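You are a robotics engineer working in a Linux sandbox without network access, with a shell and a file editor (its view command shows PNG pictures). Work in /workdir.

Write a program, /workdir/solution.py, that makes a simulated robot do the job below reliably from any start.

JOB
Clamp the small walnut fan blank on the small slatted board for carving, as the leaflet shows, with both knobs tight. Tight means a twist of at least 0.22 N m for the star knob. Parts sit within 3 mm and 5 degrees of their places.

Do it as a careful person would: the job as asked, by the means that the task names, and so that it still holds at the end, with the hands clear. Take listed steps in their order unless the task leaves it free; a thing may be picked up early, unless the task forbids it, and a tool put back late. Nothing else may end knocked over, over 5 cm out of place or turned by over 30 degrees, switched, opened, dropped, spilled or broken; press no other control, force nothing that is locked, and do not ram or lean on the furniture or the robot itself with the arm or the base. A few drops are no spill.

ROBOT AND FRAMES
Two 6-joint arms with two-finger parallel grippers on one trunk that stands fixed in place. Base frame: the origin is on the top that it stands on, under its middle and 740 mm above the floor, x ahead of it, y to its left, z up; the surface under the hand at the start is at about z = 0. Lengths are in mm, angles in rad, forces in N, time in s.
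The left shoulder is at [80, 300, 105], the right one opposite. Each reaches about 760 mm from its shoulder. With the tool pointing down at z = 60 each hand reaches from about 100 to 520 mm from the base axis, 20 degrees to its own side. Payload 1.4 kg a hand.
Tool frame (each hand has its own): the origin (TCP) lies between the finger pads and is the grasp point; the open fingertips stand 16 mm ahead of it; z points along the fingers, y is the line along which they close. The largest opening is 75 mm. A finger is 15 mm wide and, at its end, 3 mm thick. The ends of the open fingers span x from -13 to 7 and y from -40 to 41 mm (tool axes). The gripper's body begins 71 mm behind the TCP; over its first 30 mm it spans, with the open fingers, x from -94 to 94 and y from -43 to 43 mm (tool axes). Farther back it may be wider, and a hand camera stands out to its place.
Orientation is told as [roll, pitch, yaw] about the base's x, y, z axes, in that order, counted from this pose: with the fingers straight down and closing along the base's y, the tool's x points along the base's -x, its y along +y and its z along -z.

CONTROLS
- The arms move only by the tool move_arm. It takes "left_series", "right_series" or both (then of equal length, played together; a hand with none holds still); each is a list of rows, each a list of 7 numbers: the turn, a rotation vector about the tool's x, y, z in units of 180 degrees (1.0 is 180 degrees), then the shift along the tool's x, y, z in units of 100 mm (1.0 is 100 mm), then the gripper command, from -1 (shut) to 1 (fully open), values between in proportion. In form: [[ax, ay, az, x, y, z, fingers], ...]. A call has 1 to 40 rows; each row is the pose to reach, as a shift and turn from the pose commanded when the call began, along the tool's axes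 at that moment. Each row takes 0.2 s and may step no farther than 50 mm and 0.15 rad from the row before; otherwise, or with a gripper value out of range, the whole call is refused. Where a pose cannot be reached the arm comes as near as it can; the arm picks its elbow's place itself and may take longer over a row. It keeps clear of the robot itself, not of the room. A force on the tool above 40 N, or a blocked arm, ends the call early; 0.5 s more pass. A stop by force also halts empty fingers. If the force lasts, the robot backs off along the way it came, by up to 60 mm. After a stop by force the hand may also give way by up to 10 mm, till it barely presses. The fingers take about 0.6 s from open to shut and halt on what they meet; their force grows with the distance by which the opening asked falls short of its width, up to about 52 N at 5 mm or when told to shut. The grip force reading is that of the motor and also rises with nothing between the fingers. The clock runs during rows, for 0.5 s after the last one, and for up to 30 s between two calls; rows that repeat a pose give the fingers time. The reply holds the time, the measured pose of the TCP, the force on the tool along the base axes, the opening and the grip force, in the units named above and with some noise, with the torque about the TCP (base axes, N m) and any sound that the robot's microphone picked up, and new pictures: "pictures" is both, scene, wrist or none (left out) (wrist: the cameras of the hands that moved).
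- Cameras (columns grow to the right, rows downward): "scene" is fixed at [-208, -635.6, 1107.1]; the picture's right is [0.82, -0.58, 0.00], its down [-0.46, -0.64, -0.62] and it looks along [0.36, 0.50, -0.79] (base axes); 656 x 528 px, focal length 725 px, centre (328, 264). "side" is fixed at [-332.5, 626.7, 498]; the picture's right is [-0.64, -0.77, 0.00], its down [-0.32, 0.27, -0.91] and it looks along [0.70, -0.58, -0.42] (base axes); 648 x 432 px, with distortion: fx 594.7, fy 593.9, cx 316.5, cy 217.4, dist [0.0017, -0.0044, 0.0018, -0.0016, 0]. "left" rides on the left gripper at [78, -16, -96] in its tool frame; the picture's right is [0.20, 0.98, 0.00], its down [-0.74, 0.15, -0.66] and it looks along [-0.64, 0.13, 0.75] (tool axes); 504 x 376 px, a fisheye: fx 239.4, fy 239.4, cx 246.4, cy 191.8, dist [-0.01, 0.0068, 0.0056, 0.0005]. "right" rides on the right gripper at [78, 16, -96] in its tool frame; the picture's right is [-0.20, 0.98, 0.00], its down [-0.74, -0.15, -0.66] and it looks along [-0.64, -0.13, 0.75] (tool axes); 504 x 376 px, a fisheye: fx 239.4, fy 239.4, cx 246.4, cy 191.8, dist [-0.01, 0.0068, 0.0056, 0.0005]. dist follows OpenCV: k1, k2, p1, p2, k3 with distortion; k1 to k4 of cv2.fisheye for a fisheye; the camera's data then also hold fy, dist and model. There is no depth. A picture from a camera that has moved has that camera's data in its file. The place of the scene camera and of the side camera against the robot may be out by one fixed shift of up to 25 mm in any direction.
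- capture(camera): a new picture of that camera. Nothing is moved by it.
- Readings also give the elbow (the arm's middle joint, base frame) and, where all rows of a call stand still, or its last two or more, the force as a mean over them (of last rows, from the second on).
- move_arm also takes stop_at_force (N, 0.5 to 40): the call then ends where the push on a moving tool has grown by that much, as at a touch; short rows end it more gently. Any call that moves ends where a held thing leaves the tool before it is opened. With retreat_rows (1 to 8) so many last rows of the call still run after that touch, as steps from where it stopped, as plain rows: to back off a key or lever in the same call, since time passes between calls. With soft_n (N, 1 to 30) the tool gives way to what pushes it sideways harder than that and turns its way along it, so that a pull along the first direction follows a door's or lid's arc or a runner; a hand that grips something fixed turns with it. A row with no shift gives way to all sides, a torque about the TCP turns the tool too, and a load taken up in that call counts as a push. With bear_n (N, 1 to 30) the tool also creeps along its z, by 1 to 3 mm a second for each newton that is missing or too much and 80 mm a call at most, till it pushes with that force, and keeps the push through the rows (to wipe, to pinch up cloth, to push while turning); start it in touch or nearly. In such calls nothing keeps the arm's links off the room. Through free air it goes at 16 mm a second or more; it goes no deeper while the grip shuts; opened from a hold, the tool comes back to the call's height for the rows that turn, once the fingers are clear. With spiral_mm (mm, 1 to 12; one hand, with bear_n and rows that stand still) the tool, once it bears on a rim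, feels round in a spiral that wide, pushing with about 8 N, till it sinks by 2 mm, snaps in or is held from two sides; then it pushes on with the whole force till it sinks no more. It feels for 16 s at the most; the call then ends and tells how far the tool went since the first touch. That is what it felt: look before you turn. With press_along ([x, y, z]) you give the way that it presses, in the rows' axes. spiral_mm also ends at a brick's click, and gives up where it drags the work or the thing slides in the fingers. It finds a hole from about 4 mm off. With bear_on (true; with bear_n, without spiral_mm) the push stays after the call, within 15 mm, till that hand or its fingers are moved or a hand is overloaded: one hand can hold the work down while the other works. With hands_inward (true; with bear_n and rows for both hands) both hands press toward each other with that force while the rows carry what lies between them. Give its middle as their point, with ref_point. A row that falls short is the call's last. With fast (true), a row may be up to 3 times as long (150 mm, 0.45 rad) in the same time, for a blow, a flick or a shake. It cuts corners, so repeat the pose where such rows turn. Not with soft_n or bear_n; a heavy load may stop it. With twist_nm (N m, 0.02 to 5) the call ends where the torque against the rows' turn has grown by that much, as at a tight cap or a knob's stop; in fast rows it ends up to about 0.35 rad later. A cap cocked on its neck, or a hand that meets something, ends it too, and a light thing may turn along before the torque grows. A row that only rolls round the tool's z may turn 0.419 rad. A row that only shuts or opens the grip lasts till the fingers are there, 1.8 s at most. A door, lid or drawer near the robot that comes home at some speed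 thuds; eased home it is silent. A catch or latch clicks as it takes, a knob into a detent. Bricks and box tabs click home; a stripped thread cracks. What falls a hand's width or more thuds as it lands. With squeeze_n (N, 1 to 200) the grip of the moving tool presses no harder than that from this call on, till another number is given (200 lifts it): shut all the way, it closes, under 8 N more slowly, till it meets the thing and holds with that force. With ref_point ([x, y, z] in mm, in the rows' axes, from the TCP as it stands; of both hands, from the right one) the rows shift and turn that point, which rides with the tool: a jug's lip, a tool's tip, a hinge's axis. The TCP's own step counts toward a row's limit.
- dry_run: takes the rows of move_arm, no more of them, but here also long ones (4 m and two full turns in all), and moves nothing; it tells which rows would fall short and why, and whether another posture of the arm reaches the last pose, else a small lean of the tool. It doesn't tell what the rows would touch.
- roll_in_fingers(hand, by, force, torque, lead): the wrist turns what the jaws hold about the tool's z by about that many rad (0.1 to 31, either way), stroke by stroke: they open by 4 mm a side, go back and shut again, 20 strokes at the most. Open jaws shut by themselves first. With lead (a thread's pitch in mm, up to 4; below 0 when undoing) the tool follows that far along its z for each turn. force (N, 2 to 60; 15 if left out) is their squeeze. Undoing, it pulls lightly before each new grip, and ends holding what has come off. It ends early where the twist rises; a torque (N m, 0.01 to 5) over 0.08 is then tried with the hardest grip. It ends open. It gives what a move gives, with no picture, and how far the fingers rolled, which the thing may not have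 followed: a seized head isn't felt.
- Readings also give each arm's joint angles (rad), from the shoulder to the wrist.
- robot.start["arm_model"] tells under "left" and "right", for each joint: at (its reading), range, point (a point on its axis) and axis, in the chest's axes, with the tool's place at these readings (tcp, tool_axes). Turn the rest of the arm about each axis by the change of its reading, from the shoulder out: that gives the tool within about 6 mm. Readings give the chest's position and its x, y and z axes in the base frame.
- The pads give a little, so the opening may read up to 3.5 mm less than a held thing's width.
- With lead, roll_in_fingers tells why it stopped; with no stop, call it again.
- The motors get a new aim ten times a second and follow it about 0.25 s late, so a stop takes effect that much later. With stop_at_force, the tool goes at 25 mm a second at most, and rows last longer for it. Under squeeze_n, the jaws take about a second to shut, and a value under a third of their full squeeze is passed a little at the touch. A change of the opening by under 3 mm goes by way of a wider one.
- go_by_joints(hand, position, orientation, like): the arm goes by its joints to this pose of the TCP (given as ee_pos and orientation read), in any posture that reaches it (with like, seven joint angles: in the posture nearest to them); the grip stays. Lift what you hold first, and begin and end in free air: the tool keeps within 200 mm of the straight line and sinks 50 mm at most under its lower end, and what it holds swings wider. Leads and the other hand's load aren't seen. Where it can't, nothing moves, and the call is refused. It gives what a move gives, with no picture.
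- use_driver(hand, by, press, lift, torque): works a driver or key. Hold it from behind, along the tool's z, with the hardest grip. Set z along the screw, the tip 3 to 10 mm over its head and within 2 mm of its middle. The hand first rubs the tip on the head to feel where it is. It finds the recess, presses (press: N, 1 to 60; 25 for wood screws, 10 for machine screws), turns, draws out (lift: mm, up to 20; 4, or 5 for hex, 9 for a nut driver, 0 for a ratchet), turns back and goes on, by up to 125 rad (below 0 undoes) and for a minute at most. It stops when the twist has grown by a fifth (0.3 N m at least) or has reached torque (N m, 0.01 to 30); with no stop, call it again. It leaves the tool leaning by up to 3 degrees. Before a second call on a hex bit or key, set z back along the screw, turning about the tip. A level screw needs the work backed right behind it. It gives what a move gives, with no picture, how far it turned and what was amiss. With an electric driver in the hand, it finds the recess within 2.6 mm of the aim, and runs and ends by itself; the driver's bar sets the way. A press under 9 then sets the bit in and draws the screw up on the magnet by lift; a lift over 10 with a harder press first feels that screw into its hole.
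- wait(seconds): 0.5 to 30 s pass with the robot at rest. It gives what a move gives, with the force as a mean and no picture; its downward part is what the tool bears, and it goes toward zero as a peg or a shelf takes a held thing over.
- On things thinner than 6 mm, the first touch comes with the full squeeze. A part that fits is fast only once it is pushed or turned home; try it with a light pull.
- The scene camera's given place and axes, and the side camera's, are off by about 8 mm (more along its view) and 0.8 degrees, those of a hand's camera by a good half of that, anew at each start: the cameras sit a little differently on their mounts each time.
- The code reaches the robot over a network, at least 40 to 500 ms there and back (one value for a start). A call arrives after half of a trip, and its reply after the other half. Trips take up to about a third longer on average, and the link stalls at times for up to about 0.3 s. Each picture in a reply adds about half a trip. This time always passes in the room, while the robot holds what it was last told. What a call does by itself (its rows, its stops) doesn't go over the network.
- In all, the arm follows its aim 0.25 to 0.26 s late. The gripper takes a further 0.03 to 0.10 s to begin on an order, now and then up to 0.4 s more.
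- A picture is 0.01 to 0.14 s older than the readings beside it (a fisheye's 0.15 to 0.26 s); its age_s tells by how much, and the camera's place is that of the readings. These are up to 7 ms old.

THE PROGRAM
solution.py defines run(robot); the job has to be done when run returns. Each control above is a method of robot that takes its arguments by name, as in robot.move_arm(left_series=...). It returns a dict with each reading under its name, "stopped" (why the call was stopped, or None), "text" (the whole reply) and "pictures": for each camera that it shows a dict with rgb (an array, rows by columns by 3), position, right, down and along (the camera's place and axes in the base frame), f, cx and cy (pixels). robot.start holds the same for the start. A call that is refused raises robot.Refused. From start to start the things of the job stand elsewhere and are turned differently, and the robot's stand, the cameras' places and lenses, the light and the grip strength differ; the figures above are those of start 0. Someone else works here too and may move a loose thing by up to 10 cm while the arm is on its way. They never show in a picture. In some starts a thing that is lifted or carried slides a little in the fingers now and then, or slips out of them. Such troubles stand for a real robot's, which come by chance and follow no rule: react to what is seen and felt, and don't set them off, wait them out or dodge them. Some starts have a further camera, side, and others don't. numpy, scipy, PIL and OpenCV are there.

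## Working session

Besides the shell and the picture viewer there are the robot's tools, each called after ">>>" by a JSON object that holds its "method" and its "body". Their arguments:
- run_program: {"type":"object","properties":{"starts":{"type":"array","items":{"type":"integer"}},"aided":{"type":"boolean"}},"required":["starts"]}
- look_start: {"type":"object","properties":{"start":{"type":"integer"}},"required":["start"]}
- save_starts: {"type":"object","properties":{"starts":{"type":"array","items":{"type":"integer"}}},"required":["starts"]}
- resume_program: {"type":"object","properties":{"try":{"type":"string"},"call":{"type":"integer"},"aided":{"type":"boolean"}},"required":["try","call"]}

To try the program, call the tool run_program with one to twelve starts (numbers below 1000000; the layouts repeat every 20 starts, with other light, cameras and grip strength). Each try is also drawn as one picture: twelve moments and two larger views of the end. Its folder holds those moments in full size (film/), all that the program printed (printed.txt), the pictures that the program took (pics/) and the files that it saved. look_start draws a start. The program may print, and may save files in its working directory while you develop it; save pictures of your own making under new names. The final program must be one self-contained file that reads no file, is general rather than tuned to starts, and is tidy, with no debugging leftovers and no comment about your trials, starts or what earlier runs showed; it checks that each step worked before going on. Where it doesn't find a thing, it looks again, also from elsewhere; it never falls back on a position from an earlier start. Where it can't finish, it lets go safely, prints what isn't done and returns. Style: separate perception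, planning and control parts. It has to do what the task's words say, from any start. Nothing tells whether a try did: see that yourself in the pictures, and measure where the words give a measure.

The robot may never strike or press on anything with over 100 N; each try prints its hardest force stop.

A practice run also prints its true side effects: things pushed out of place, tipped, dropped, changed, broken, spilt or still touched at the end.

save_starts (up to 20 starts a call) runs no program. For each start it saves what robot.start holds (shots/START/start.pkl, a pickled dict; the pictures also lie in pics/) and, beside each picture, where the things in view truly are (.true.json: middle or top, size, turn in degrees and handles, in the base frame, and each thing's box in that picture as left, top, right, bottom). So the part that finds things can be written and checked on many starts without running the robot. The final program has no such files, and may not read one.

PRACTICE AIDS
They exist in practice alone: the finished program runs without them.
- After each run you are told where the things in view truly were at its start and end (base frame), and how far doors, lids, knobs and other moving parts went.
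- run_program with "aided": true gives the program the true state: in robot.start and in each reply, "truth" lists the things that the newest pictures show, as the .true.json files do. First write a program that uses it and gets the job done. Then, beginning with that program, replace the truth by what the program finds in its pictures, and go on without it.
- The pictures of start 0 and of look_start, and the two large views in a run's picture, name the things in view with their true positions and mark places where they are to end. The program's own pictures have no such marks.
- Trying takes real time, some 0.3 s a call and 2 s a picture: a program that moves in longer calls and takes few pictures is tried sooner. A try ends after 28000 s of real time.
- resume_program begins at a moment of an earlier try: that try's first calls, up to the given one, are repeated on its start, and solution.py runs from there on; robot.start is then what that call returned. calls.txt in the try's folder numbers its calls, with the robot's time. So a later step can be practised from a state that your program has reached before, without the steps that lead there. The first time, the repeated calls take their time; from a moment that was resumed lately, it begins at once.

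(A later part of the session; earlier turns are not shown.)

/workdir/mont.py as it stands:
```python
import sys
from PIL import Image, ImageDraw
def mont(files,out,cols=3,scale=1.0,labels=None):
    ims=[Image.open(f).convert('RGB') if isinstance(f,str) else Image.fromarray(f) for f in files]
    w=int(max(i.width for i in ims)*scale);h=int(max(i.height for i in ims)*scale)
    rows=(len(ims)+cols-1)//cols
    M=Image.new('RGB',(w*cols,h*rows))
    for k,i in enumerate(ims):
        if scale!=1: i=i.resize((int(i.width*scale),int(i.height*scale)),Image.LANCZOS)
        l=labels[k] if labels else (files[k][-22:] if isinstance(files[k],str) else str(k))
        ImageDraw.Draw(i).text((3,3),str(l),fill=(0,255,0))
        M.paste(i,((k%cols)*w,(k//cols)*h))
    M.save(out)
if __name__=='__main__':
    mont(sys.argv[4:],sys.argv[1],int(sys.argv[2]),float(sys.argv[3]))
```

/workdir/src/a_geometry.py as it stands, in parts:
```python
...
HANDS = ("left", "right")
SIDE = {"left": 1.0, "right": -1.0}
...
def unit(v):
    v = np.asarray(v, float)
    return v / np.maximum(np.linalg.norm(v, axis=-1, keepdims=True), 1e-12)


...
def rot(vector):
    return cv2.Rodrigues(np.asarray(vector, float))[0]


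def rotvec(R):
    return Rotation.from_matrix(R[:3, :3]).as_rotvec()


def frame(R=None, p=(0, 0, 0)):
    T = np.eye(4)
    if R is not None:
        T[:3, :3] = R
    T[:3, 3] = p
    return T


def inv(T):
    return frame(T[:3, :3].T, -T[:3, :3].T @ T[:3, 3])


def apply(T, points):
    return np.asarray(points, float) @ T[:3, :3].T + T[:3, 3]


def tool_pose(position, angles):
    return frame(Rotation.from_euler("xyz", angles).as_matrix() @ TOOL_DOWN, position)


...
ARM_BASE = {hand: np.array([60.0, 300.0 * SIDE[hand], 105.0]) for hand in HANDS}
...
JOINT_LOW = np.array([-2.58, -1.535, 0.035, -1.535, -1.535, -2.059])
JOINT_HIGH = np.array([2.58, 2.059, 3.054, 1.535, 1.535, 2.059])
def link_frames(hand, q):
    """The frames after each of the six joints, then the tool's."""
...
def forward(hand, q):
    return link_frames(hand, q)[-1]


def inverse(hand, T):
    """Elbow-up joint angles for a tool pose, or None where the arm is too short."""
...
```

```bash
cd /workdir; cat > t1.py <<'E'
import pickle,sys
sys.path.insert(0,'src')
from a_geometry import *
np.set_printoptions(precision=5,suppress=True,linewidth=160)
for h in HANDS:
    P=[];F=[]
    for s in range(20):
        o=pickle.load(open(f'shots/{s}/start.pkl','rb'));T=tool_pose(o[h+'_ee_pos'],o[h+'_orientation'])
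        c=o['pictures'][h];C=frame(np.c_[c['right'],c['down'],c['along']],c['position']);M=inv(T)@C;P.append([*M[:3,3],*rotvec(M)]);F.append([c['f'],c['fy'],c['cx'],c['cy'],*c['dist']])
    print(np.mean(P,0),np.std(P,0),np.std(F,0))
E
python3 t1.py
cat > exp/dev.py <<'E'
import sys,pickle,time
sys.path.insert(0,'/workdir/src')
from a_geometry import *
np.set_printoptions(precision=2,suppress=True,linewidth=160)
class Rec:
    def __init__(s,robot):
        s.r=robot;s.log=[('start',{},robot.start)];s.start=robot.start;s.Refused=robot.Refused
    def __getattr__(s,n):
        f=getattr(s.r,n)
        def g(**k):
            try: o=f(**k)
            except s.Refused as e:
                s.log.append((n,k,{'refused':str(e)}));raise
            s.log.append((n,k,o));return o
        return g
    def save(s): pickle.dump(s.log,open('log.pkl','wb'))
def row(T0,T,g):
    D=inv(T0)@T
    return [*map(float,rotvec(D)/np.pi),*map(float,D[:3,3]/100),float(g)]
def qof(h,j):
    s=-SIDE[h]; return np.array([s*j[0],j[1],j[3],j[4],s*(j[5]-np.pi/2),s*j[6]])
def ok(q,m=.03): return q is not None and np.all(q>JOINT_LOW+m) and np.all(q<JOINT_HIGH-m) and q[2]>.5
class A:
    def __init__(s,r,h):
        s.r=r;s.h=h;s.g=1
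        p=np.array(r.start[h+'_ee_pos'])+[0,0,25];o=[0,-.15,0]
        if abs(p[1])>500:p[2]-=10;o=[0,0,0]
        s.o=r.go_by_joints(hand=h,position=list(p),orientation=o);s.T=tool_pose(p,o)
    def meas(s): return tool_pose(s.o[s.h+'_ee_pos'],s.o[s.h+'_orientation'])
    def play(s,Ts,**k):
        for i in range(0,len(Ts),40):
            c=Ts[i:i+40];s.o=s.r.move_arm(**{s.h+'_series':[row(s.T,T,s.g) for T in c]},**k);s.T=c[-1]
            if s.o['stopped']: print('STOP',s.o['stopped']);s.T=s.meas();break
        return s.o
    def goq(s,q,hold=2):
        q0=inverse(s.h,s.T);n=int(np.ceil(max(np.abs(q-q0).sum()/.13,np.abs(q-q0)[:3].sum()*450/45)))+1
        return s.play([forward(s.h,q0+(q-q0)*i/n) for i in range(1,n+1)]+[forward(s.h,q)]*hold)
    def line(s,T,step=30,hold=1,**k):
        w=rotvec(T@inv(s.T));d=(T-s.T)[:3,3];n=int(max(np.linalg.norm(d)/step,np.linalg.norm(w)/.12))+1
        return s.play([frame(rot(w*i/n)@s.T[:3,:3],s.T[:3,3]+d*i/n) for i in range(1,n+1)]+[T]*hold,**k)
    def cap(s): return s.r.capture(camera=s.h)
    def park(s): s.goq(np.array([.3*SIDE[s.h],-.3,1.5,1.4,0,0]),0)
MOUNT={'left':frame(rot([-.599,-.488,1.305]),[78.4,-16,-96]),'right':frame(rot([-.514,-.632,1.688]),[78.4,16,-96])}
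E
cat > solution.py <<'E'
import sys;sys.path.insert(0,'/workdir/exp')
from dev import *
def run(robot):
    r=Rec(robot);t=time.time()
    try: main(r)
    finally: r.save();print('real',t,time.time()-t)
def main(r):
    tr=r.start['truth'];B=[t for t in tr if t['name']=='small slatted board'][0]
    arms={h:A(r,h) for h in HANDS}
    for a in arms.values(): a.park()
    r.capture(camera='scene')
    rng=np.random.default_rng(1)
    for h,a in arms.items():
        s=SIDE[h]
        for q in [[.9,-.3,1.95,1.5,0,0],[.1,-.3,1.95,1.5,0,0],[-.7,-.3,1.95,1.5,0,0],[-1.0,.1,1.55,1.5,0,0],[-.7,.3,1.33,1.5,0,0],[-.1,.3,1.33,1.5,0,0],[.5,.25,1.23,1.5,0,0]]:
            q=np.array(q,float);q[[0,4,5]]*=s
            if h=='right' and q[1]>.2 and q[0]<.5: q[2]-=.15
            a.goq(q);a.cap()
        a.park()
        Q=[]
        for it in range(200000):
            q=np.array([-s*rng.uniform(-.3,1.2),rng.uniform(-.3,1.0),rng.uniform(.6,2),rng.uniform(.7,1.5),rng.uniform(-.6,.6),rng.uniform(-2,2)])
            F=link_frames(h,q);T=F[-1];C=T@MOUNT[h]
            if not(95<T[2,3]<170 and 200<T[0,3]<420 and T[2,2]<-.82 and C[2,3]>130 and C[0,3]<450 and F[3][0,3]<440):continue
            if abs(T[1,3]-B['centre'][1])>200: continue
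            d=unit(apply(inv(C),[*B['centre'][:2],22]))
            if abs(d[0])<.5 and -.55<d[1]<-.1 and d[2]>0: Q.append(q)
            if len(Q)==16:break
        Q.sort(key=lambda q:q[5])
        for q in Q: a.goq(q);a.cap()
        a.park()
        for t in tr:
            if t['name'] in('pine bench dog','hold-down clamp','star knob','small walnut fan blank') and (t['name'][:4] in('pine','smal'))==(h=='left'):
                p=np.array(t['centre']);az=np.arctan2(*(p-ARM_BASE[h])[1::-1])
                for yaw,pit,z in((-.9,-.3,75),(.7,-.1,60)):
                    T=tool_pose([p[0],p[1],z],[0,pit,az+yaw]);U=T.copy();U[2,3]=115
                    if ok(inverse(h,T)) and ok(inverse(h,U)) and p[0]<440:
                        a.goq(inverse(h,U),0);a.line(T,hold=2);a.cap();a.line(U,hold=0)
        a.park()
E
```

```text
[ 78.28605 -16.11971 -95.66482  -0.59962  -0.48808   1.30386] [0.34299 0.25908 0.18257 0.00116 0.00118 0.00135] [0. 0. 0. 0. 0. 0. 0. 0.]
[ 78.43642  16.17484 -96.71441  -0.51495  -0.63255   1.69009] [0.45997 0.59514 0.15935 0.00122 0.00121 0.00144] [0. 0. 0. 0. 0. 0. 0. 0.]
```

>>> {"method": "run_program", "body": {"starts": [0,5,8,12,13,18], "aided": true}}

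```text
start 0: the program ran to its end; ended at 347 s after 167 calls; force stops 0; side effects: none; picture: runs/004_start0/film.png
truly, at the start (base frame, mm): small slatted board middle [350.0, 30.0, 34.0], turned -90.0 degrees; small walnut fan blank middle [398.0, 320.0, 20.0], turned -90.0 degrees; pine bench dog middle [247.0, 252.0, 19.0], turned 138.0 degrees; pine bench dog middle [194.0, 375.0, 19.0], turned -38.0 degrees; pine bench dog middle [216.0, 134.0, 19.0], turned -46.0 degrees; hold-down clamp middle [400.0, -305.0, 20.0], turned 156.0 degrees; hold-down clamp middle [202.0, -174.0, 8.0], turned 168.0 degrees; star knob middle [233.0, -318.0, 13.0], turned 64.0 degrees; star knob middle [382.0, -228.0, 22.0], turned -114.0 degrees; blank board middle [360.0, 320.0, 14.0], turned -90.0 degrees; clamp board middle [353.0, -259.0, 16.0], turned -92.0 degrees; green t-shirt middle [408.0, -460.0, 44.0], its own corners (two of the hem, then the upper outer ends) [[400.0, -366.0, 3.0], [427.0, -470.0, 2.0], [279.0, -379.0, 12.0], [467.0, -391.0, 1.0]], the middle of its top edge [376.0, -570.0, 4.0], 12% lying open; blue duster middle [284.0, 524.0, 15.0], its own corners [[260.0, 517.0, 6.0], [215.0, 492.0, 1.0], [394.0, 495.0, 1.0], [390.0, 620.0, 1.0]], 35% lying open; yellow duster middle [601.0, 471.0, 17.0], its own corners [[516.0, 501.0, 1.0], [499.0, 463.0, 1.0], [676.0, 467.0, 1.0], [649.0, 538.0, 3.0]], 29% lying open; clamping leaflet middle [600.0, 76.0, 133.0], turned -89.0 degrees
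truly, at the end (base frame, mm): small slatted board middle [350.0, 30.0, 34.0], turned -90.0 degrees; small walnut fan blank middle [398.0, 320.0, 20.0], turned -90.0 degrees; pine bench dog middle [247.0, 252.0, 19.0], turned 138.0 degrees; pine bench dog middle [194.0, 375.0, 19.0], turned -38.0 degrees; pine bench dog middle [216.0, 134.0, 19.0], turned -46.0 degrees; hold-down clamp middle [400.0, -305.0, 20.0], turned 156.0 degrees; hold-down clamp middle [202.0, -174.0, 8.0], turned 168.0 degrees; star knob middle [233.0, -318.0, 13.0], turned 64.0 degrees; star knob middle [382.0, -228.0, 22.0], turned -114.0 degrees; green t-shirt middle [408.0, -460.0, 44.0], its own corners (two of the hem, then the upper outer ends) [[400.0, -366.0, 3.0], [427.0, -470.0, 2.0], [279.0, -379.0, 12.0], [467.0, -391.0, 1.0]], the middle of its top edge [376.0, -570.0, 4.0], 12% lying open; blank board middle [360.0, 320.0, 14.0], turned -90.0 degrees; clamp board middle [353.0, -259.0, 16.0], turned -92.0 degrees; blue duster middle [284.0, 524.0, 15.0], its own corners [[260.0, 517.0, 6.0], [215.0, 492.0, 1.0], [394.0, 495.0, 1.0], [390.0, 620.0, 1.0]], 35% lying open; yellow duster middle [601.0, 471.0, 17.0], its own corners [[516.0, 501.0, 1.0], [499.0, 463.0, 1.0], [676.0, 467.0, 1.0], [649.0, 538.0, 3.0]], 29% lying open
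real 1798033203.2499568 460.7666277885437

start 5: the program ran to its end; ended at 359 s after 159 calls; force stops 0; side effects: none; picture: runs/004_start5/film.png
truly, at the start (base frame, mm): small slatted board middle [350.0, 30.0, 34.0], turned -90.0 degrees; small walnut fan blank middle [398.0, 320.0, 20.0], turned -90.0 degrees; pine bench dog middle [171.0, 218.0, 12.0], turned 138.0 degrees; pine bench dog middle [217.0, 131.0, 19.0], turned -124.0 degrees; pine bench dog middle [214.0, 48.0, 19.0], turned -34.0 degrees; hold-down clamp middle [198.0, -194.0, 8.0], turned -151.0 degrees; hold-down clamp middle [472.0, -114.0, 8.0], turned 97.0 degrees; star knob middle [218.0, -307.0, 13.0], turned 161.0 degrees; star knob middle [401.0, -202.0, 22.0], turned -6.0 degrees; blank board middle [360.0, 320.0, 14.0], turned -90.0 degrees; clamp board middle [356.0, -254.0, 16.0], turned -86.0 degrees; green t-shirt middle [408.0, -460.0, 44.0], its own corners (two of the hem, then the upper outer ends) [[400.0, -366.0, 3.0], [427.0, -470.0, 2.0], [279.0, -379.0, 12.0], [467.0, -391.0, 1.0]], the middle of its top edge [376.0, -570.0, 4.0], 12% lying open; clamping leaflet middle [605.0, 156.0, 133.0], turned -91.0 degrees; blue duster middle [284.0, 524.0, 15.0], its own corners [[260.0, 517.0, 6.0], [215.0, 492.0, 1.0], [394.0, 495.0, 1.0], [390.0, 620.0, 1.0]], 35% lying open; yellow duster middle [601.0, 471.0, 17.0], its own corners [[516.0, 501.0, 1.0], [499.0, 463.0, 1.0], [676.0, 467.0, 1.0], [649.0, 538.0, 3.0]], 29% lying open; folded green t-shirt middle [474.0, -384.0, -271.0], turned -89.0 degrees
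truly, at the end (base frame, mm): small slatted board middle [350.0, 30.0, 34.0], turned -90.0 degrees; small walnut fan blank middle [398.0, 320.0, 20.0], turned -90.0 degrees; pine bench dog middle [171.0, 218.0, 12.0], turned 138.0 degrees; pine bench dog middle [217.0, 131.0, 19.0], turned -124.0 degrees; pine bench dog middle [133.0, 107.0, 12.0], turned 54.0 degrees; hold-down clamp middle [198.0, -194.0, 8.0], turned -151.0 degrees; hold-down clamp middle [472.0, -114.0, 8.0], turned 97.0 degrees; star knob middle [218.0, -307.0, 13.0], turned 161.0 degrees; star knob middle [401.0, -202.0, 22.0], turned -6.0 degrees; blank board middle [360.0, 320.0, 14.0], turned -90.0 degrees; green t-shirt middle [408.0, -460.0, 44.0], its own corners (two of the hem, then the upper outer ends) [[400.0, -366.0, 3.0], [427.0, -470.0, 2.0], [279.0, -379.0, 12.0], [467.0, -391.0, 1.0]], the middle of its top edge [376.0, -570.0, 4.0], 12% lying open; clamp board middle [356.0, -254.0, 16.0], turned -86.0 degrees; blue duster middle [284.0, 524.0, 15.0], its own corners [[260.0, 517.0, 6.0], [215.0, 492.0, 1.0], [394.0, 495.0, 1.0], [390.0, 620.0, 1.0]], 35% lying open; yellow duster middle [601.0, 471.0, 17.0], its own corners [[516.0, 501.0, 1.0], [499.0, 463.0, 1.0], [676.0, 467.0, 1.0], [649.0, 538.0, 3.0]], 29% lying open; clamping leaflet middle [605.0, 156.0, 133.0], turned -91.0 degrees
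real 1798033225.0488772 444.97269797325134

start 8: the program ran to its end; ended at 306 s after 151 calls; force stops 0; side effects: none; picture: runs/004_start8/film.png
truly, at the start (base frame, mm): small slatted board middle [348.0, 27.0, 34.0], turned -88.0 degrees; small walnut fan blank middle [456.0, 337.0, 19.0], turned 168.0 degrees; pine bench dog middle [353.0, 346.0, 28.0], turned -3.0 degrees; pine bench dog middle [196.0, 254.0, 19.0], turned 120.0 degrees; pine bench dog middle [218.0, 119.0, 19.0], turned 129.0 degrees; hold-down clamp middle [222.0, -263.0, 8.0], turned 71.0 degrees; hold-down clamp middle [170.0, -156.0, 8.0], turned 104.0 degrees; star knob middle [454.0, -306.0, 13.0], turned 35.0 degrees; star knob middle [340.0, -182.0, 22.0], turned -47.0 degrees; blank board middle [346.0, 316.0, 14.0], turned -89.0 degrees; clamp board middle [340.0, -255.0, 16.0], turned -90.0 degrees; green t-shirt middle [408.0, -460.0, 44.0], its own corners (two of the hem, then the upper outer ends) [[400.0, -366.0, 3.0], [427.0, -470.0, 2.0], [279.0, -379.0, 12.0], [467.0, -391.0, 1.0]], the middle of its top edge [376.0, -570.0, 4.0], 12% lying open; blue duster middle [284.0, 524.0, 15.0], its own corners [[260.0, 517.0, 6.0], [215.0, 492.0, 1.0], [394.0, 495.0, 1.0], [390.0, 620.0, 1.0]], 35% lying open; yellow duster middle [601.0, 471.0, 17.0], its own corners [[516.0, 501.0, 1.0], [499.0, 463.0, 1.0], [676.0, 467.0, 1.0], [649.0, 538.0, 3.0]], 29% lying open; clamping leaflet middle [579.0, 13.0, 133.0], turned -88.0 degrees
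truly, at the end (base frame, mm): small slatted board middle [348.0, 27.0, 34.0], turned -88.0 degrees; small walnut fan blank middle [456.0, 337.0, 19.0], turned 168.0 degrees; pine bench dog middle [353.0, 346.0, 28.0], turned -3.0 degrees; pine bench dog middle [196.0, 254.0, 19.0], turned 120.0 degrees; pine bench dog middle [218.0, 119.0, 19.0], turned 129.0 degrees; hold-down clamp middle [222.0, -263.0, 8.0], turned 71.0 degrees; hold-down clamp middle [170.0, -156.0, 8.0], turned 104.0 degrees; star knob middle [454.0, -306.0, 13.0], turned 35.0 degrees; star knob middle [340.0, -182.0, 22.0], turned -47.0 degrees; green t-shirt middle [408.0, -460.0, 44.0], its own corners (two of the hem, then the upper outer ends) [[400.0, -366.0, 3.0], [427.0, -470.0, 2.0], [279.0, -379.0, 12.0], [467.0, -391.0, 1.0]], the middle of its top edge [376.0, -570.0, 4.0], 12% lying open; blank board middle [346.0, 316.0, 14.0], turned -89.0 degrees; clamp board middle [340.0, -255.0, 16.0], turned -90.0 degrees; blue duster middle [284.0, 524.0, 15.0], its own corners [[260.0, 517.0, 6.0], [215.0, 492.0, 1.0], [394.0, 495.0, 1.0], [390.0, 620.0, 1.0]], 35% lying open; yellow duster middle [601.0, 471.0, 17.0], its own corners [[516.0, 501.0, 1.0], [499.0, 463.0, 1.0], [676.0, 467.0, 1.0], [649.0, 538.0, 3.0]], 29% lying open
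real 1798033200.7496517 415.062304019928

start 12: the program ran to its end; ended at 359 s after 159 calls; force stops 0; side effects: none; picture: runs/004_start12/film.png
truly, at the start (base frame, mm): small slatted board middle [314.0, 162.0, 34.0], turned 176.0 degrees; small walnut fan blank middle [388.0, 481.0, 20.0], turned -90.0 degrees; pine bench dog middle [316.0, 527.0, 21.0], turned -125.0 degrees; pine bench dog middle [315.0, 307.0, 19.0], turned 78.0 degrees; pine bench dog middle [222.0, 324.0, 19.0], turned 45.0 degrees; hold-down clamp middle [336.0, -64.0, 17.0], turned 83.0 degrees; hold-down clamp middle [179.0, -66.0, 8.0], turned 131.0 degrees; star knob middle [221.0, -184.0, 13.0], turned -151.0 degrees; star knob middle [461.0, -168.0, 13.0], turned -149.0 degrees; green t-shirt middle [408.0, -309.0, 42.0], its own corners (two of the hem, then the upper outer ends) [[400.0, -216.0, 3.0], [427.0, -320.0, 2.0], [278.0, -230.0, 12.0], [467.0, -241.0, 1.0]], the middle of its top edge [376.0, -420.0, 4.0], 12% lying open; blank board middle [350.0, 480.0, 14.0], turned -90.0 degrees; clamp board middle [333.0, -107.0, 16.0], turned -90.0 degrees; clamping leaflet middle [610.0, 131.0, 133.0], turned -90.0 degrees; yellow duster middle [601.0, 621.0, 17.0], its own corners [[516.0, 651.0, 1.0], [499.0, 613.0, 1.0], [676.0, 617.0, 1.0], [649.0, 688.0, 3.0]], 29% lying open; blue duster middle [284.0, 674.0, 15.0], its own corners [[260.0, 667.0, 6.0], [215.0, 642.0, 1.0], [394.0, 645.0, 1.0], [390.0, 770.0, 1.0]], 35% lying open
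truly, at the end (base frame, mm): small slatted board middle [314.0, 162.0, 34.0], turned 176.0 degrees; small walnut fan blank middle [388.0, 481.0, 20.0], turned -90.0 degrees; pine bench dog middle [316.0, 527.0, 21.0], turned -125.0 degrees; pine bench dog middle [315.0, 307.0, 19.0], turned 78.0 degrees; pine bench dog middle [222.0, 324.0, 19.0], turned 45.0 degrees; hold-down clamp middle [336.0, -64.0, 17.0], turned 83.0 degrees; hold-down clamp middle [179.0, -66.0, 8.0], turned 131.0 degrees; star knob middle [221.0, -184.0, 13.0], turned -151.0 degrees; star knob middle [461.0, -168.0, 13.0], turned -149.0 degrees; green t-shirt middle [408.0, -309.0, 42.0], its own corners (two of the hem, then the upper outer ends) [[400.0, -216.0, 3.0], [427.0, -320.0, 2.0], [278.0, -230.0, 12.0], [467.0, -241.0, 1.0]], the middle of its top edge [376.0, -420.0, 4.0], 12% lying open; blank board middle [350.0, 480.0, 14.0], turned -90.0 degrees; clamp board middle [333.0, -107.0, 16.0], turned -90.0 degrees; blue duster middle [284.0, 674.0, 15.0], its own corners [[260.0, 667.0, 6.0], [215.0, 642.0, 1.0], [394.0, 645.0, 1.0], [390.0, 770.0, 1.0]], 35% lying open; clamping leaflet middle [610.0, 131.0, 133.0], turned -90.0 degrees
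real 1798033270.5576425 472.80576825141907

start 13: the program ran to its end; ended at 328 s after 167 calls; force stops 0; side effects: none; picture: runs/004_start13/film.png
truly, at the start (base frame, mm): small slatted board middle [345.0, 30.0, 34.0], turned -89.0 degrees; small walnut fan blank middle [398.0, 320.0, 20.0], turned -90.0 degrees; pine bench dog middle [218.0, 213.0, 19.0], turned 166.0 degrees; pine bench dog middle [252.0, 355.0, 19.0], turned -178.0 degrees; pine bench dog middle [209.0, 126.0, 19.0], turned 42.0 degrees; hold-down clamp middle [352.0, -272.0, 26.0], turned 42.0 degrees; hold-down clamp middle [288.0, -293.0, 26.0], turned 91.0 degrees; star knob middle [196.0, -21.0, 13.0], turned -54.0 degrees; star knob middle [226.0, -272.0, 13.0], turned 177.0 degrees; blank board middle [360.0, 320.0, 14.0], turned -90.0 degrees; clamp board middle [342.0, -255.0, 16.0], turned -86.0 degrees; green t-shirt middle [408.0, -460.0, 44.0], its own corners (two of the hem, then the upper outer ends) [[400.0, -366.0, 3.0], [427.0, -470.0, 2.0], [279.0, -379.0, 12.0], [467.0, -391.0, 1.0]], the middle of its top edge [376.0, -570.0, 4.0], 12% lying open; blue duster middle [284.0, 524.0, 15.0], its own corners [[260.0, 517.0, 6.0], [215.0, 492.0, 1.0], [394.0, 495.0, 1.0], [390.0, 620.0, 1.0]], 35% lying open; yellow duster middle [601.0, 471.0, 17.0], its own corners [[516.0, 501.0, 1.0], [499.0, 463.0, 1.0], [676.0, 467.0, 1.0], [649.0, 538.0, 3.0]], 29% lying open; clamping leaflet middle [580.0, -5.0, 133.0], turned -89.0 degrees
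truly, at the end (base frame, mm): small slatted board middle [345.0, 30.0, 34.0], turned -89.0 degrees; small walnut fan blank middle [398.0, 320.0, 20.0], turned -90.0 degrees; pine bench dog middle [218.0, 213.0, 19.0], turned 166.0 degrees; pine bench dog middle [252.0, 355.0, 19.0], turned -178.0 degrees; pine bench dog middle [156.0, 186.0, 12.0], turned 41.0 degrees; hold-down clamp middle [352.0, -272.0, 26.0], turned 42.0 degrees; hold-down clamp middle [288.0, -293.0, 26.0], turned 91.0 degrees; star knob middle [196.0, -21.0, 13.0], turned -54.0 degrees; star knob middle [226.0, -272.0, 13.0], turned 177.0 degrees; green t-shirt middle [408.0, -460.0, 44.0], its own corners (two of the hem, then the upper outer ends) [[400.0, -366.0, 3.0], [427.0, -470.0, 2.0], [279.0, -379.0, 12.0], [467.0, -391.0, 1.0]], the middle of its top edge [376.0, -570.0, 4.0], 12% lying open; blank board middle [360.0, 320.0, 14.0], turned -90.0 degrees; clamp board middle [342.0, -255.0, 16.0], turned -86.0 degrees; blue duster middle [284.0, 524.0, 15.0], its own corners [[260.0, 517.0, 6.0], [215.0, 492.0, 1.0], [394.0, 495.0, 1.0], [390.0, 620.0, 1.0]], 35% lying open; yellow duster middle [601.0, 471.0, 17.0], its own corners [[516.0, 501.0, 1.0], [499.0, 463.0, 1.0], [676.0, 467.0, 1.0], [649.0, 538.0, 3.0]], 29% lying open
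real 1798033228.3407798 416.8044538497925

start 18: the program ran to its end; ended at 342 s after 159 calls; force stops 0; side effects: none; picture: runs/004_start18/film.png
truly, at the start (base frame, mm): small slatted board middle [326.0, -10.0, 34.0], turned 178.0 degrees; small walnut fan blank middle [398.0, 320.0, 20.0], turned -90.0 degrees; pine bench dog middle [247.0, 356.0, 19.0], turned 41.0 degrees; pine bench dog middle [488.0, 269.0, 19.0], turned -18.0 degrees; pine bench dog middle [390.0, 137.0, 19.0], turned 52.0 degrees; hold-down clamp middle [258.0, -298.0, 13.0], turned -117.0 degrees; hold-down clamp middle [330.0, -254.0, 17.0], turned -89.0 degrees; star knob middle [377.0, -215.0, 22.0], turned -41.0 degrees; star knob middle [210.0, -387.0, 13.0], turned 177.0 degrees; blank board middle [360.0, 320.0, 14.0], turned -90.0 degrees; clamp board middle [340.0, -255.0, 16.0], turned -90.0 degrees; green t-shirt middle [408.0, -460.0, 44.0], its own corners (two of the hem, then the upper outer ends) [[400.0, -366.0, 3.0], [427.0, -470.0, 2.0], [279.0, -379.0, 12.0], [467.0, -391.0, 1.0]], the middle of its top edge [376.0, -570.0, 4.0], 12% lying open; blue duster middle [284.0, 524.0, 15.0], its own corners [[260.0, 517.0, 6.0], [215.0, 492.0, 1.0], [394.0, 495.0, 1.0], [390.0, 620.0, 1.0]], 35% lying open; yellow duster middle [601.0, 471.0, 17.0], its own corners [[516.0, 501.0, 1.0], [499.0, 463.0, 1.0], [676.0, 467.0, 1.0], [649.0, 538.0, 3.0]], 29% lying open; clamping leaflet middle [605.0, 30.0, 133.0], turned -90.0 degrees; folding board middle [440.0, 360.0, -295.0], turned -90.0 degrees
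truly, at the end (base frame, mm): small slatted board middle [326.0, -10.0, 34.0], turned 178.0 degrees; small walnut fan blank middle [398.0, 320.0, 20.0], turned -90.0 degrees; pine bench dog middle [229.0, 415.0, 12.0], turned 17.0 degrees; pine bench dog middle [488.0, 269.0, 19.0], turned -18.0 degrees; pine bench dog middle [390.0, 137.0, 19.0], turned 52.0 degrees; hold-down clamp middle [258.0, -298.0, 13.0], turned -117.0 degrees; hold-down clamp middle [330.0, -254.0, 17.0], turned -89.0 degrees; star knob middle [377.0, -215.0, 22.0], turned -41.0 degrees; star knob middle [210.0, -387.0, 13.0], turned 177.0 degrees; blank board middle [360.0, 320.0, 14.0], turned -90.0 degrees; green t-shirt middle [408.0, -460.0, 44.0], its own corners (two of the hem, then the upper outer ends) [[400.0, -366.0, 3.0], [427.0, -470.0, 2.0], [279.0, -379.0, 12.0], [467.0, -391.0, 1.0]], the middle of its top edge [376.0, -570.0, 4.0], 12% lying open; clamp board middle [340.0, -255.0, 16.0], turned -90.0 degrees; blue duster middle [284.0, 524.0, 15.0], its own corners [[260.0, 517.0, 6.0], [215.0, 492.0, 1.0], [394.0, 495.0, 1.0], [390.0, 620.0, 1.0]], 35% lying open; yellow duster middle [601.0, 471.0, 17.0], its own corners [[516.0, 501.0, 1.0], [499.0, 463.0, 1.0], [676.0, 467.0, 1.0], [649.0, 538.0, 3.0]], 29% lying open
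real 1798033205.559499 445.8672604560852
```

```bash
cd /workdir
cat > t1.py <<'E'
import pickle,sys
sys.path.insert(0,'exp')
from dev import *
from mont import mont
for s in (5,13,18):
    L=pickle.load(open(f'runs/004_start{s}/log.pkl','rb'));last=None
    for i,(n,k,o) in enumerate(L):
        if n=='move_arm':m=o
        if n=='capture':
            d=[(t['centre'],t['tilt']) for t in o['truth'] if 'dog' in t['name']]
            if len(d)==3 and d!=last: print(s,i,d,m['left_ee_pos']);last=d
ims=[];lab=[]
for s in (5,):
    L=pickle.load(open(f'runs/004_start{s}/log.pkl','rb'))
    for i,(n,k,o) in enumerate(L):
        if n=='move_arm':m=o
        if n=='capture' and k['camera']!='scene' and m[k['camera']+'_ee_pos'][2]<85:
            ims.append(o['pictures'][k['camera']]['rgb'][:200,130:370]);lab.append(f'{s}:{i}')
mont(ims,'v/a.png',4,1.7,lab)
E
python3 t1.py
```

```text
5 5 [([171.0, 218.0, 12.0], 90), ([217.0, 131.0, 19.0], 0), ([214.0, 48.0, 19.0], 0)] [286.9, 370.1, 274.1]
5 80 [([171.0, 218.0, 12.0], 90), ([217.0, 131.0, 19.0], 0), ([133.0, 107.0, 12.0], 90)] [213.8, 49.6, 78.0]
13 5 [([218.0, 213.0, 19.0], 0), ([252.0, 355.0, 19.0], 0), ([209.0, 126.0, 19.0], 0)] [285.9, 369.5, 272.6]
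13 80 [([218.0, 213.0, 19.0], 0), ([252.0, 355.0, 19.0], 0), ([156.0, 186.0, 12.0], 90)] [209.2, 125.3, 78.7]
18 5 [([247.0, 356.0, 19.0], 0), ([488.0, 269.0, 19.0], 0), ([390.0, 137.0, 19.0], 0)] [286.2, 368.4, 272.7]
18 64 [([229.0, 415.0, 12.0], 90), ([488.0, 269.0, 19.0], 0), ([390.0, 137.0, 19.0], 0)] [246.3, 356.7, 77.8]
```

View /workdir/v/a.png

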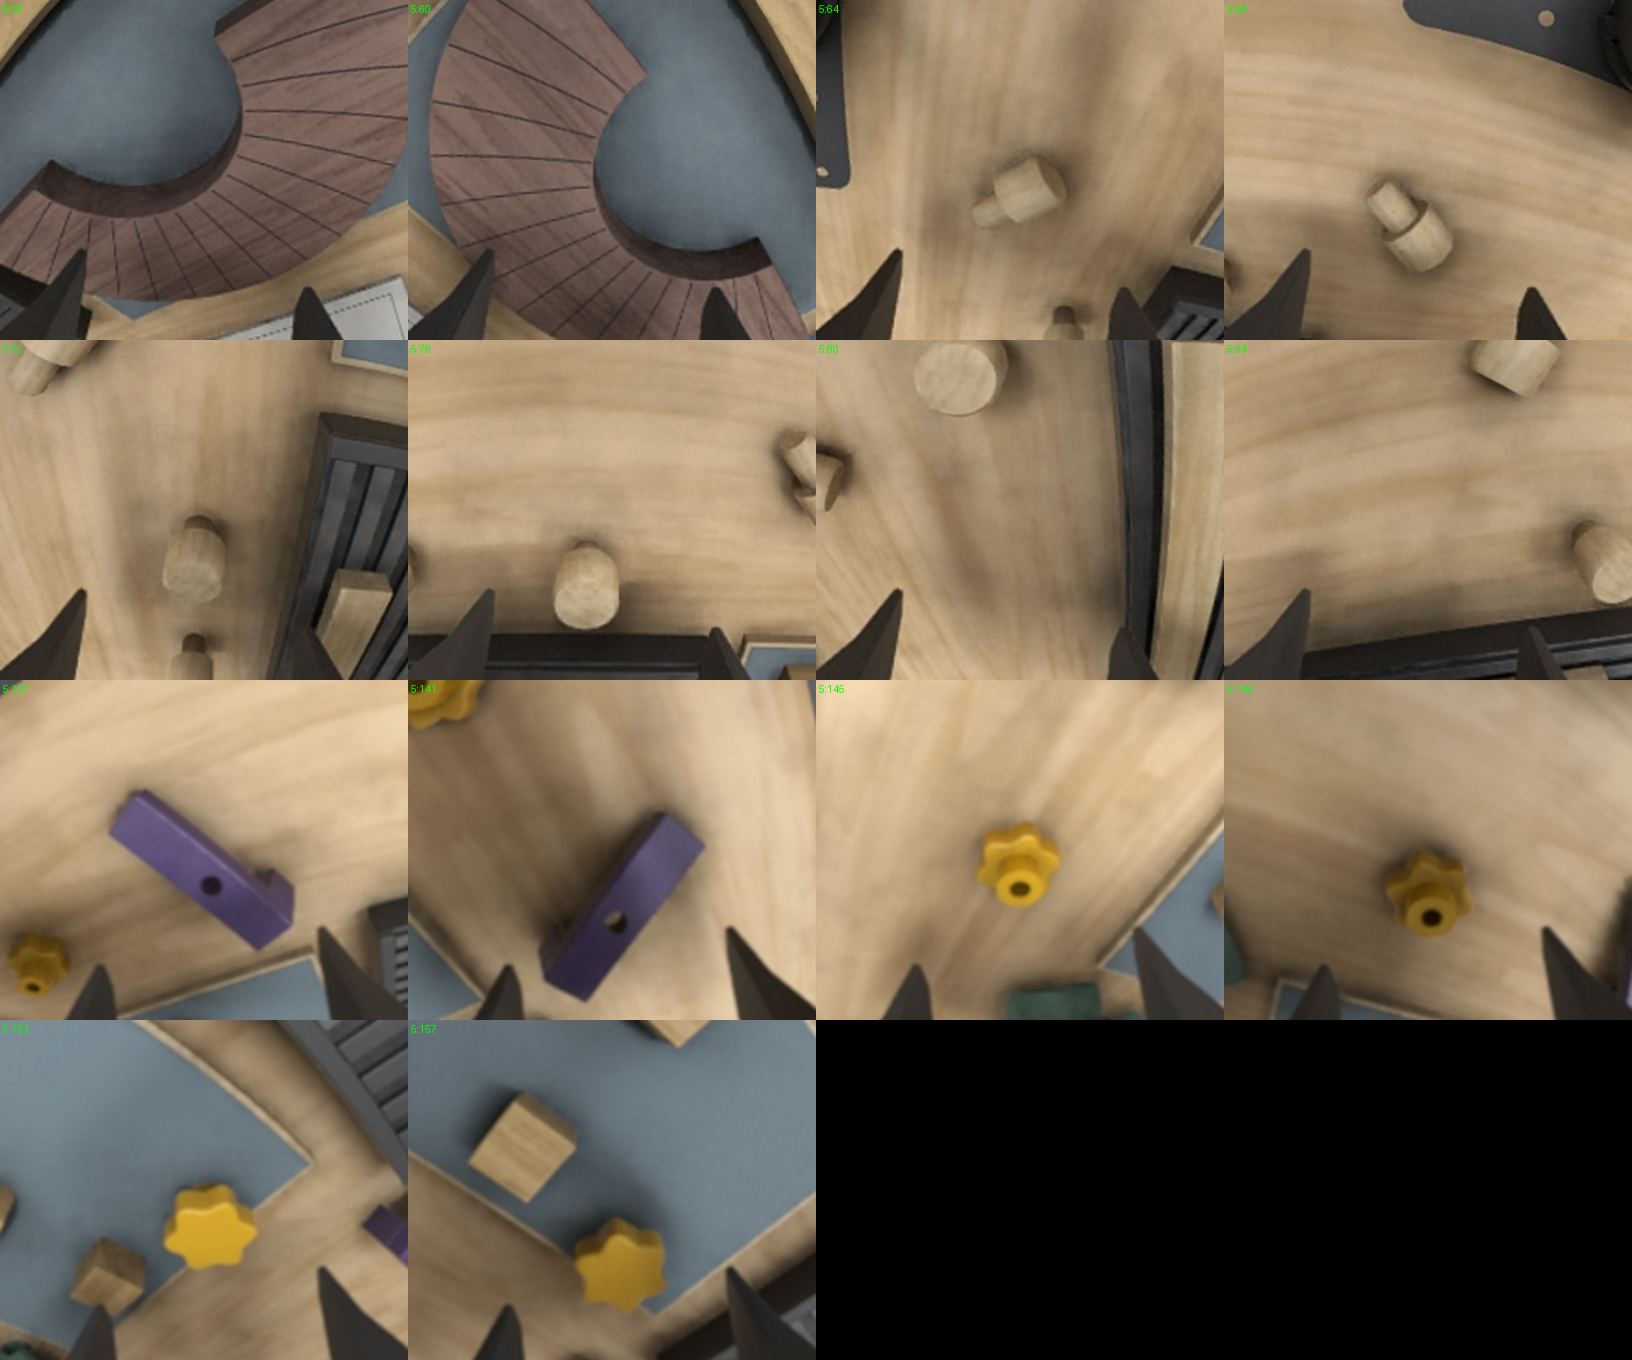

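```bash
cd /workdir; cat > exp/cam0.py <<'E'
import sys;sys.path.insert(0,'/workdir/exp')
from dev import *
from scipy.optimize import least_squares
MOUNT={'left':frame(rot([-0.59962,-0.48808,1.30386]),[78.3,-16.1,-96]),'right':frame(rot([-0.51495,-0.63255,1.69009]),[78.3,16.1,-96])}
K=[-0.01,0.0068,0.0056,0.0005]
def proj(P):
    r=np.maximum(np.hypot(P[...,0],P[...,1]),1e-9);t=np.arctan2(r,P[...,2]);t2=t*t
    d=t*(1+t2*(K[0]+t2*(K[1]+t2*(K[2]+t2*K[3]))))*239.4/r
    return np.stack([246.4+d*P[...,0],191.8+d*P[...,1]],-1)
def views(path):
    L=pickle.load(open(path+'/log.pkl','rb'));out=[]
    for i,(n,k,o) in enumerate(L):
        if 'left_ee_pos' in o:m=o
        if n=='capture' and k['camera'] in HANDS:
            h=k['camera'];c=o['pictures'][h];R=np.c_[c['right'],c['down'],c['along']];u,_,v=np.linalg.svd(R)
            C=frame(u@v,c['position']);T=C@inv(MOUNT[h])
            out.append(dict(i=i,h=h,rgb=c['rgb'],C=C,T=T,q=inverse(h,T),truth=o.get('truth'),m=m,pic=c))
    return L[0][2],out
def ortho(rgb,Tcm,z,xs,ys):
    X,Y=np.meshgrid(xs,ys);p=proj(apply(Tcm,np.stack([X,Y,X*0+z],-1))).astype(np.float32)
    return cv2.remap(rgb,p[...,0],p[...,1],cv2.INTER_CUBIC)
def boardpose(st):
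    B=[t for t in st['truth'] if t['name']=='small slatted board'][0]
    return frame(rot(EZ*np.radians(B['yaw'])),[*B['centre'][:2],0])
E
cat > t1.py <<'E'
import sys;sys.path.insert(0,'exp')
from cam0 import *
from mont import mont
st,V=views('runs/004_start0');B=boardpose(st)
ims=[]
for v in [V[k] for k in (8,12,17,21,40,45)]:
    im=v['rgb'].copy();M=inv(v['C'])@B
    for P in [[0,58,22],[70,33.5,22],[-70,33.5,22],[113,-23,68],[-113,-23,68],[160,90,22],[-160,90,22],[160,-90,22],[-160,-90,22]]:
        p=proj(apply(M,P));cv2.circle(im,(int(p[0]),int(p[1])),2,(255,0,0),-1)
    ims.append(im)
mont(ims,'v/a.png',3,1.0)
E
python3 t1.py
```

```text
(no output)
```

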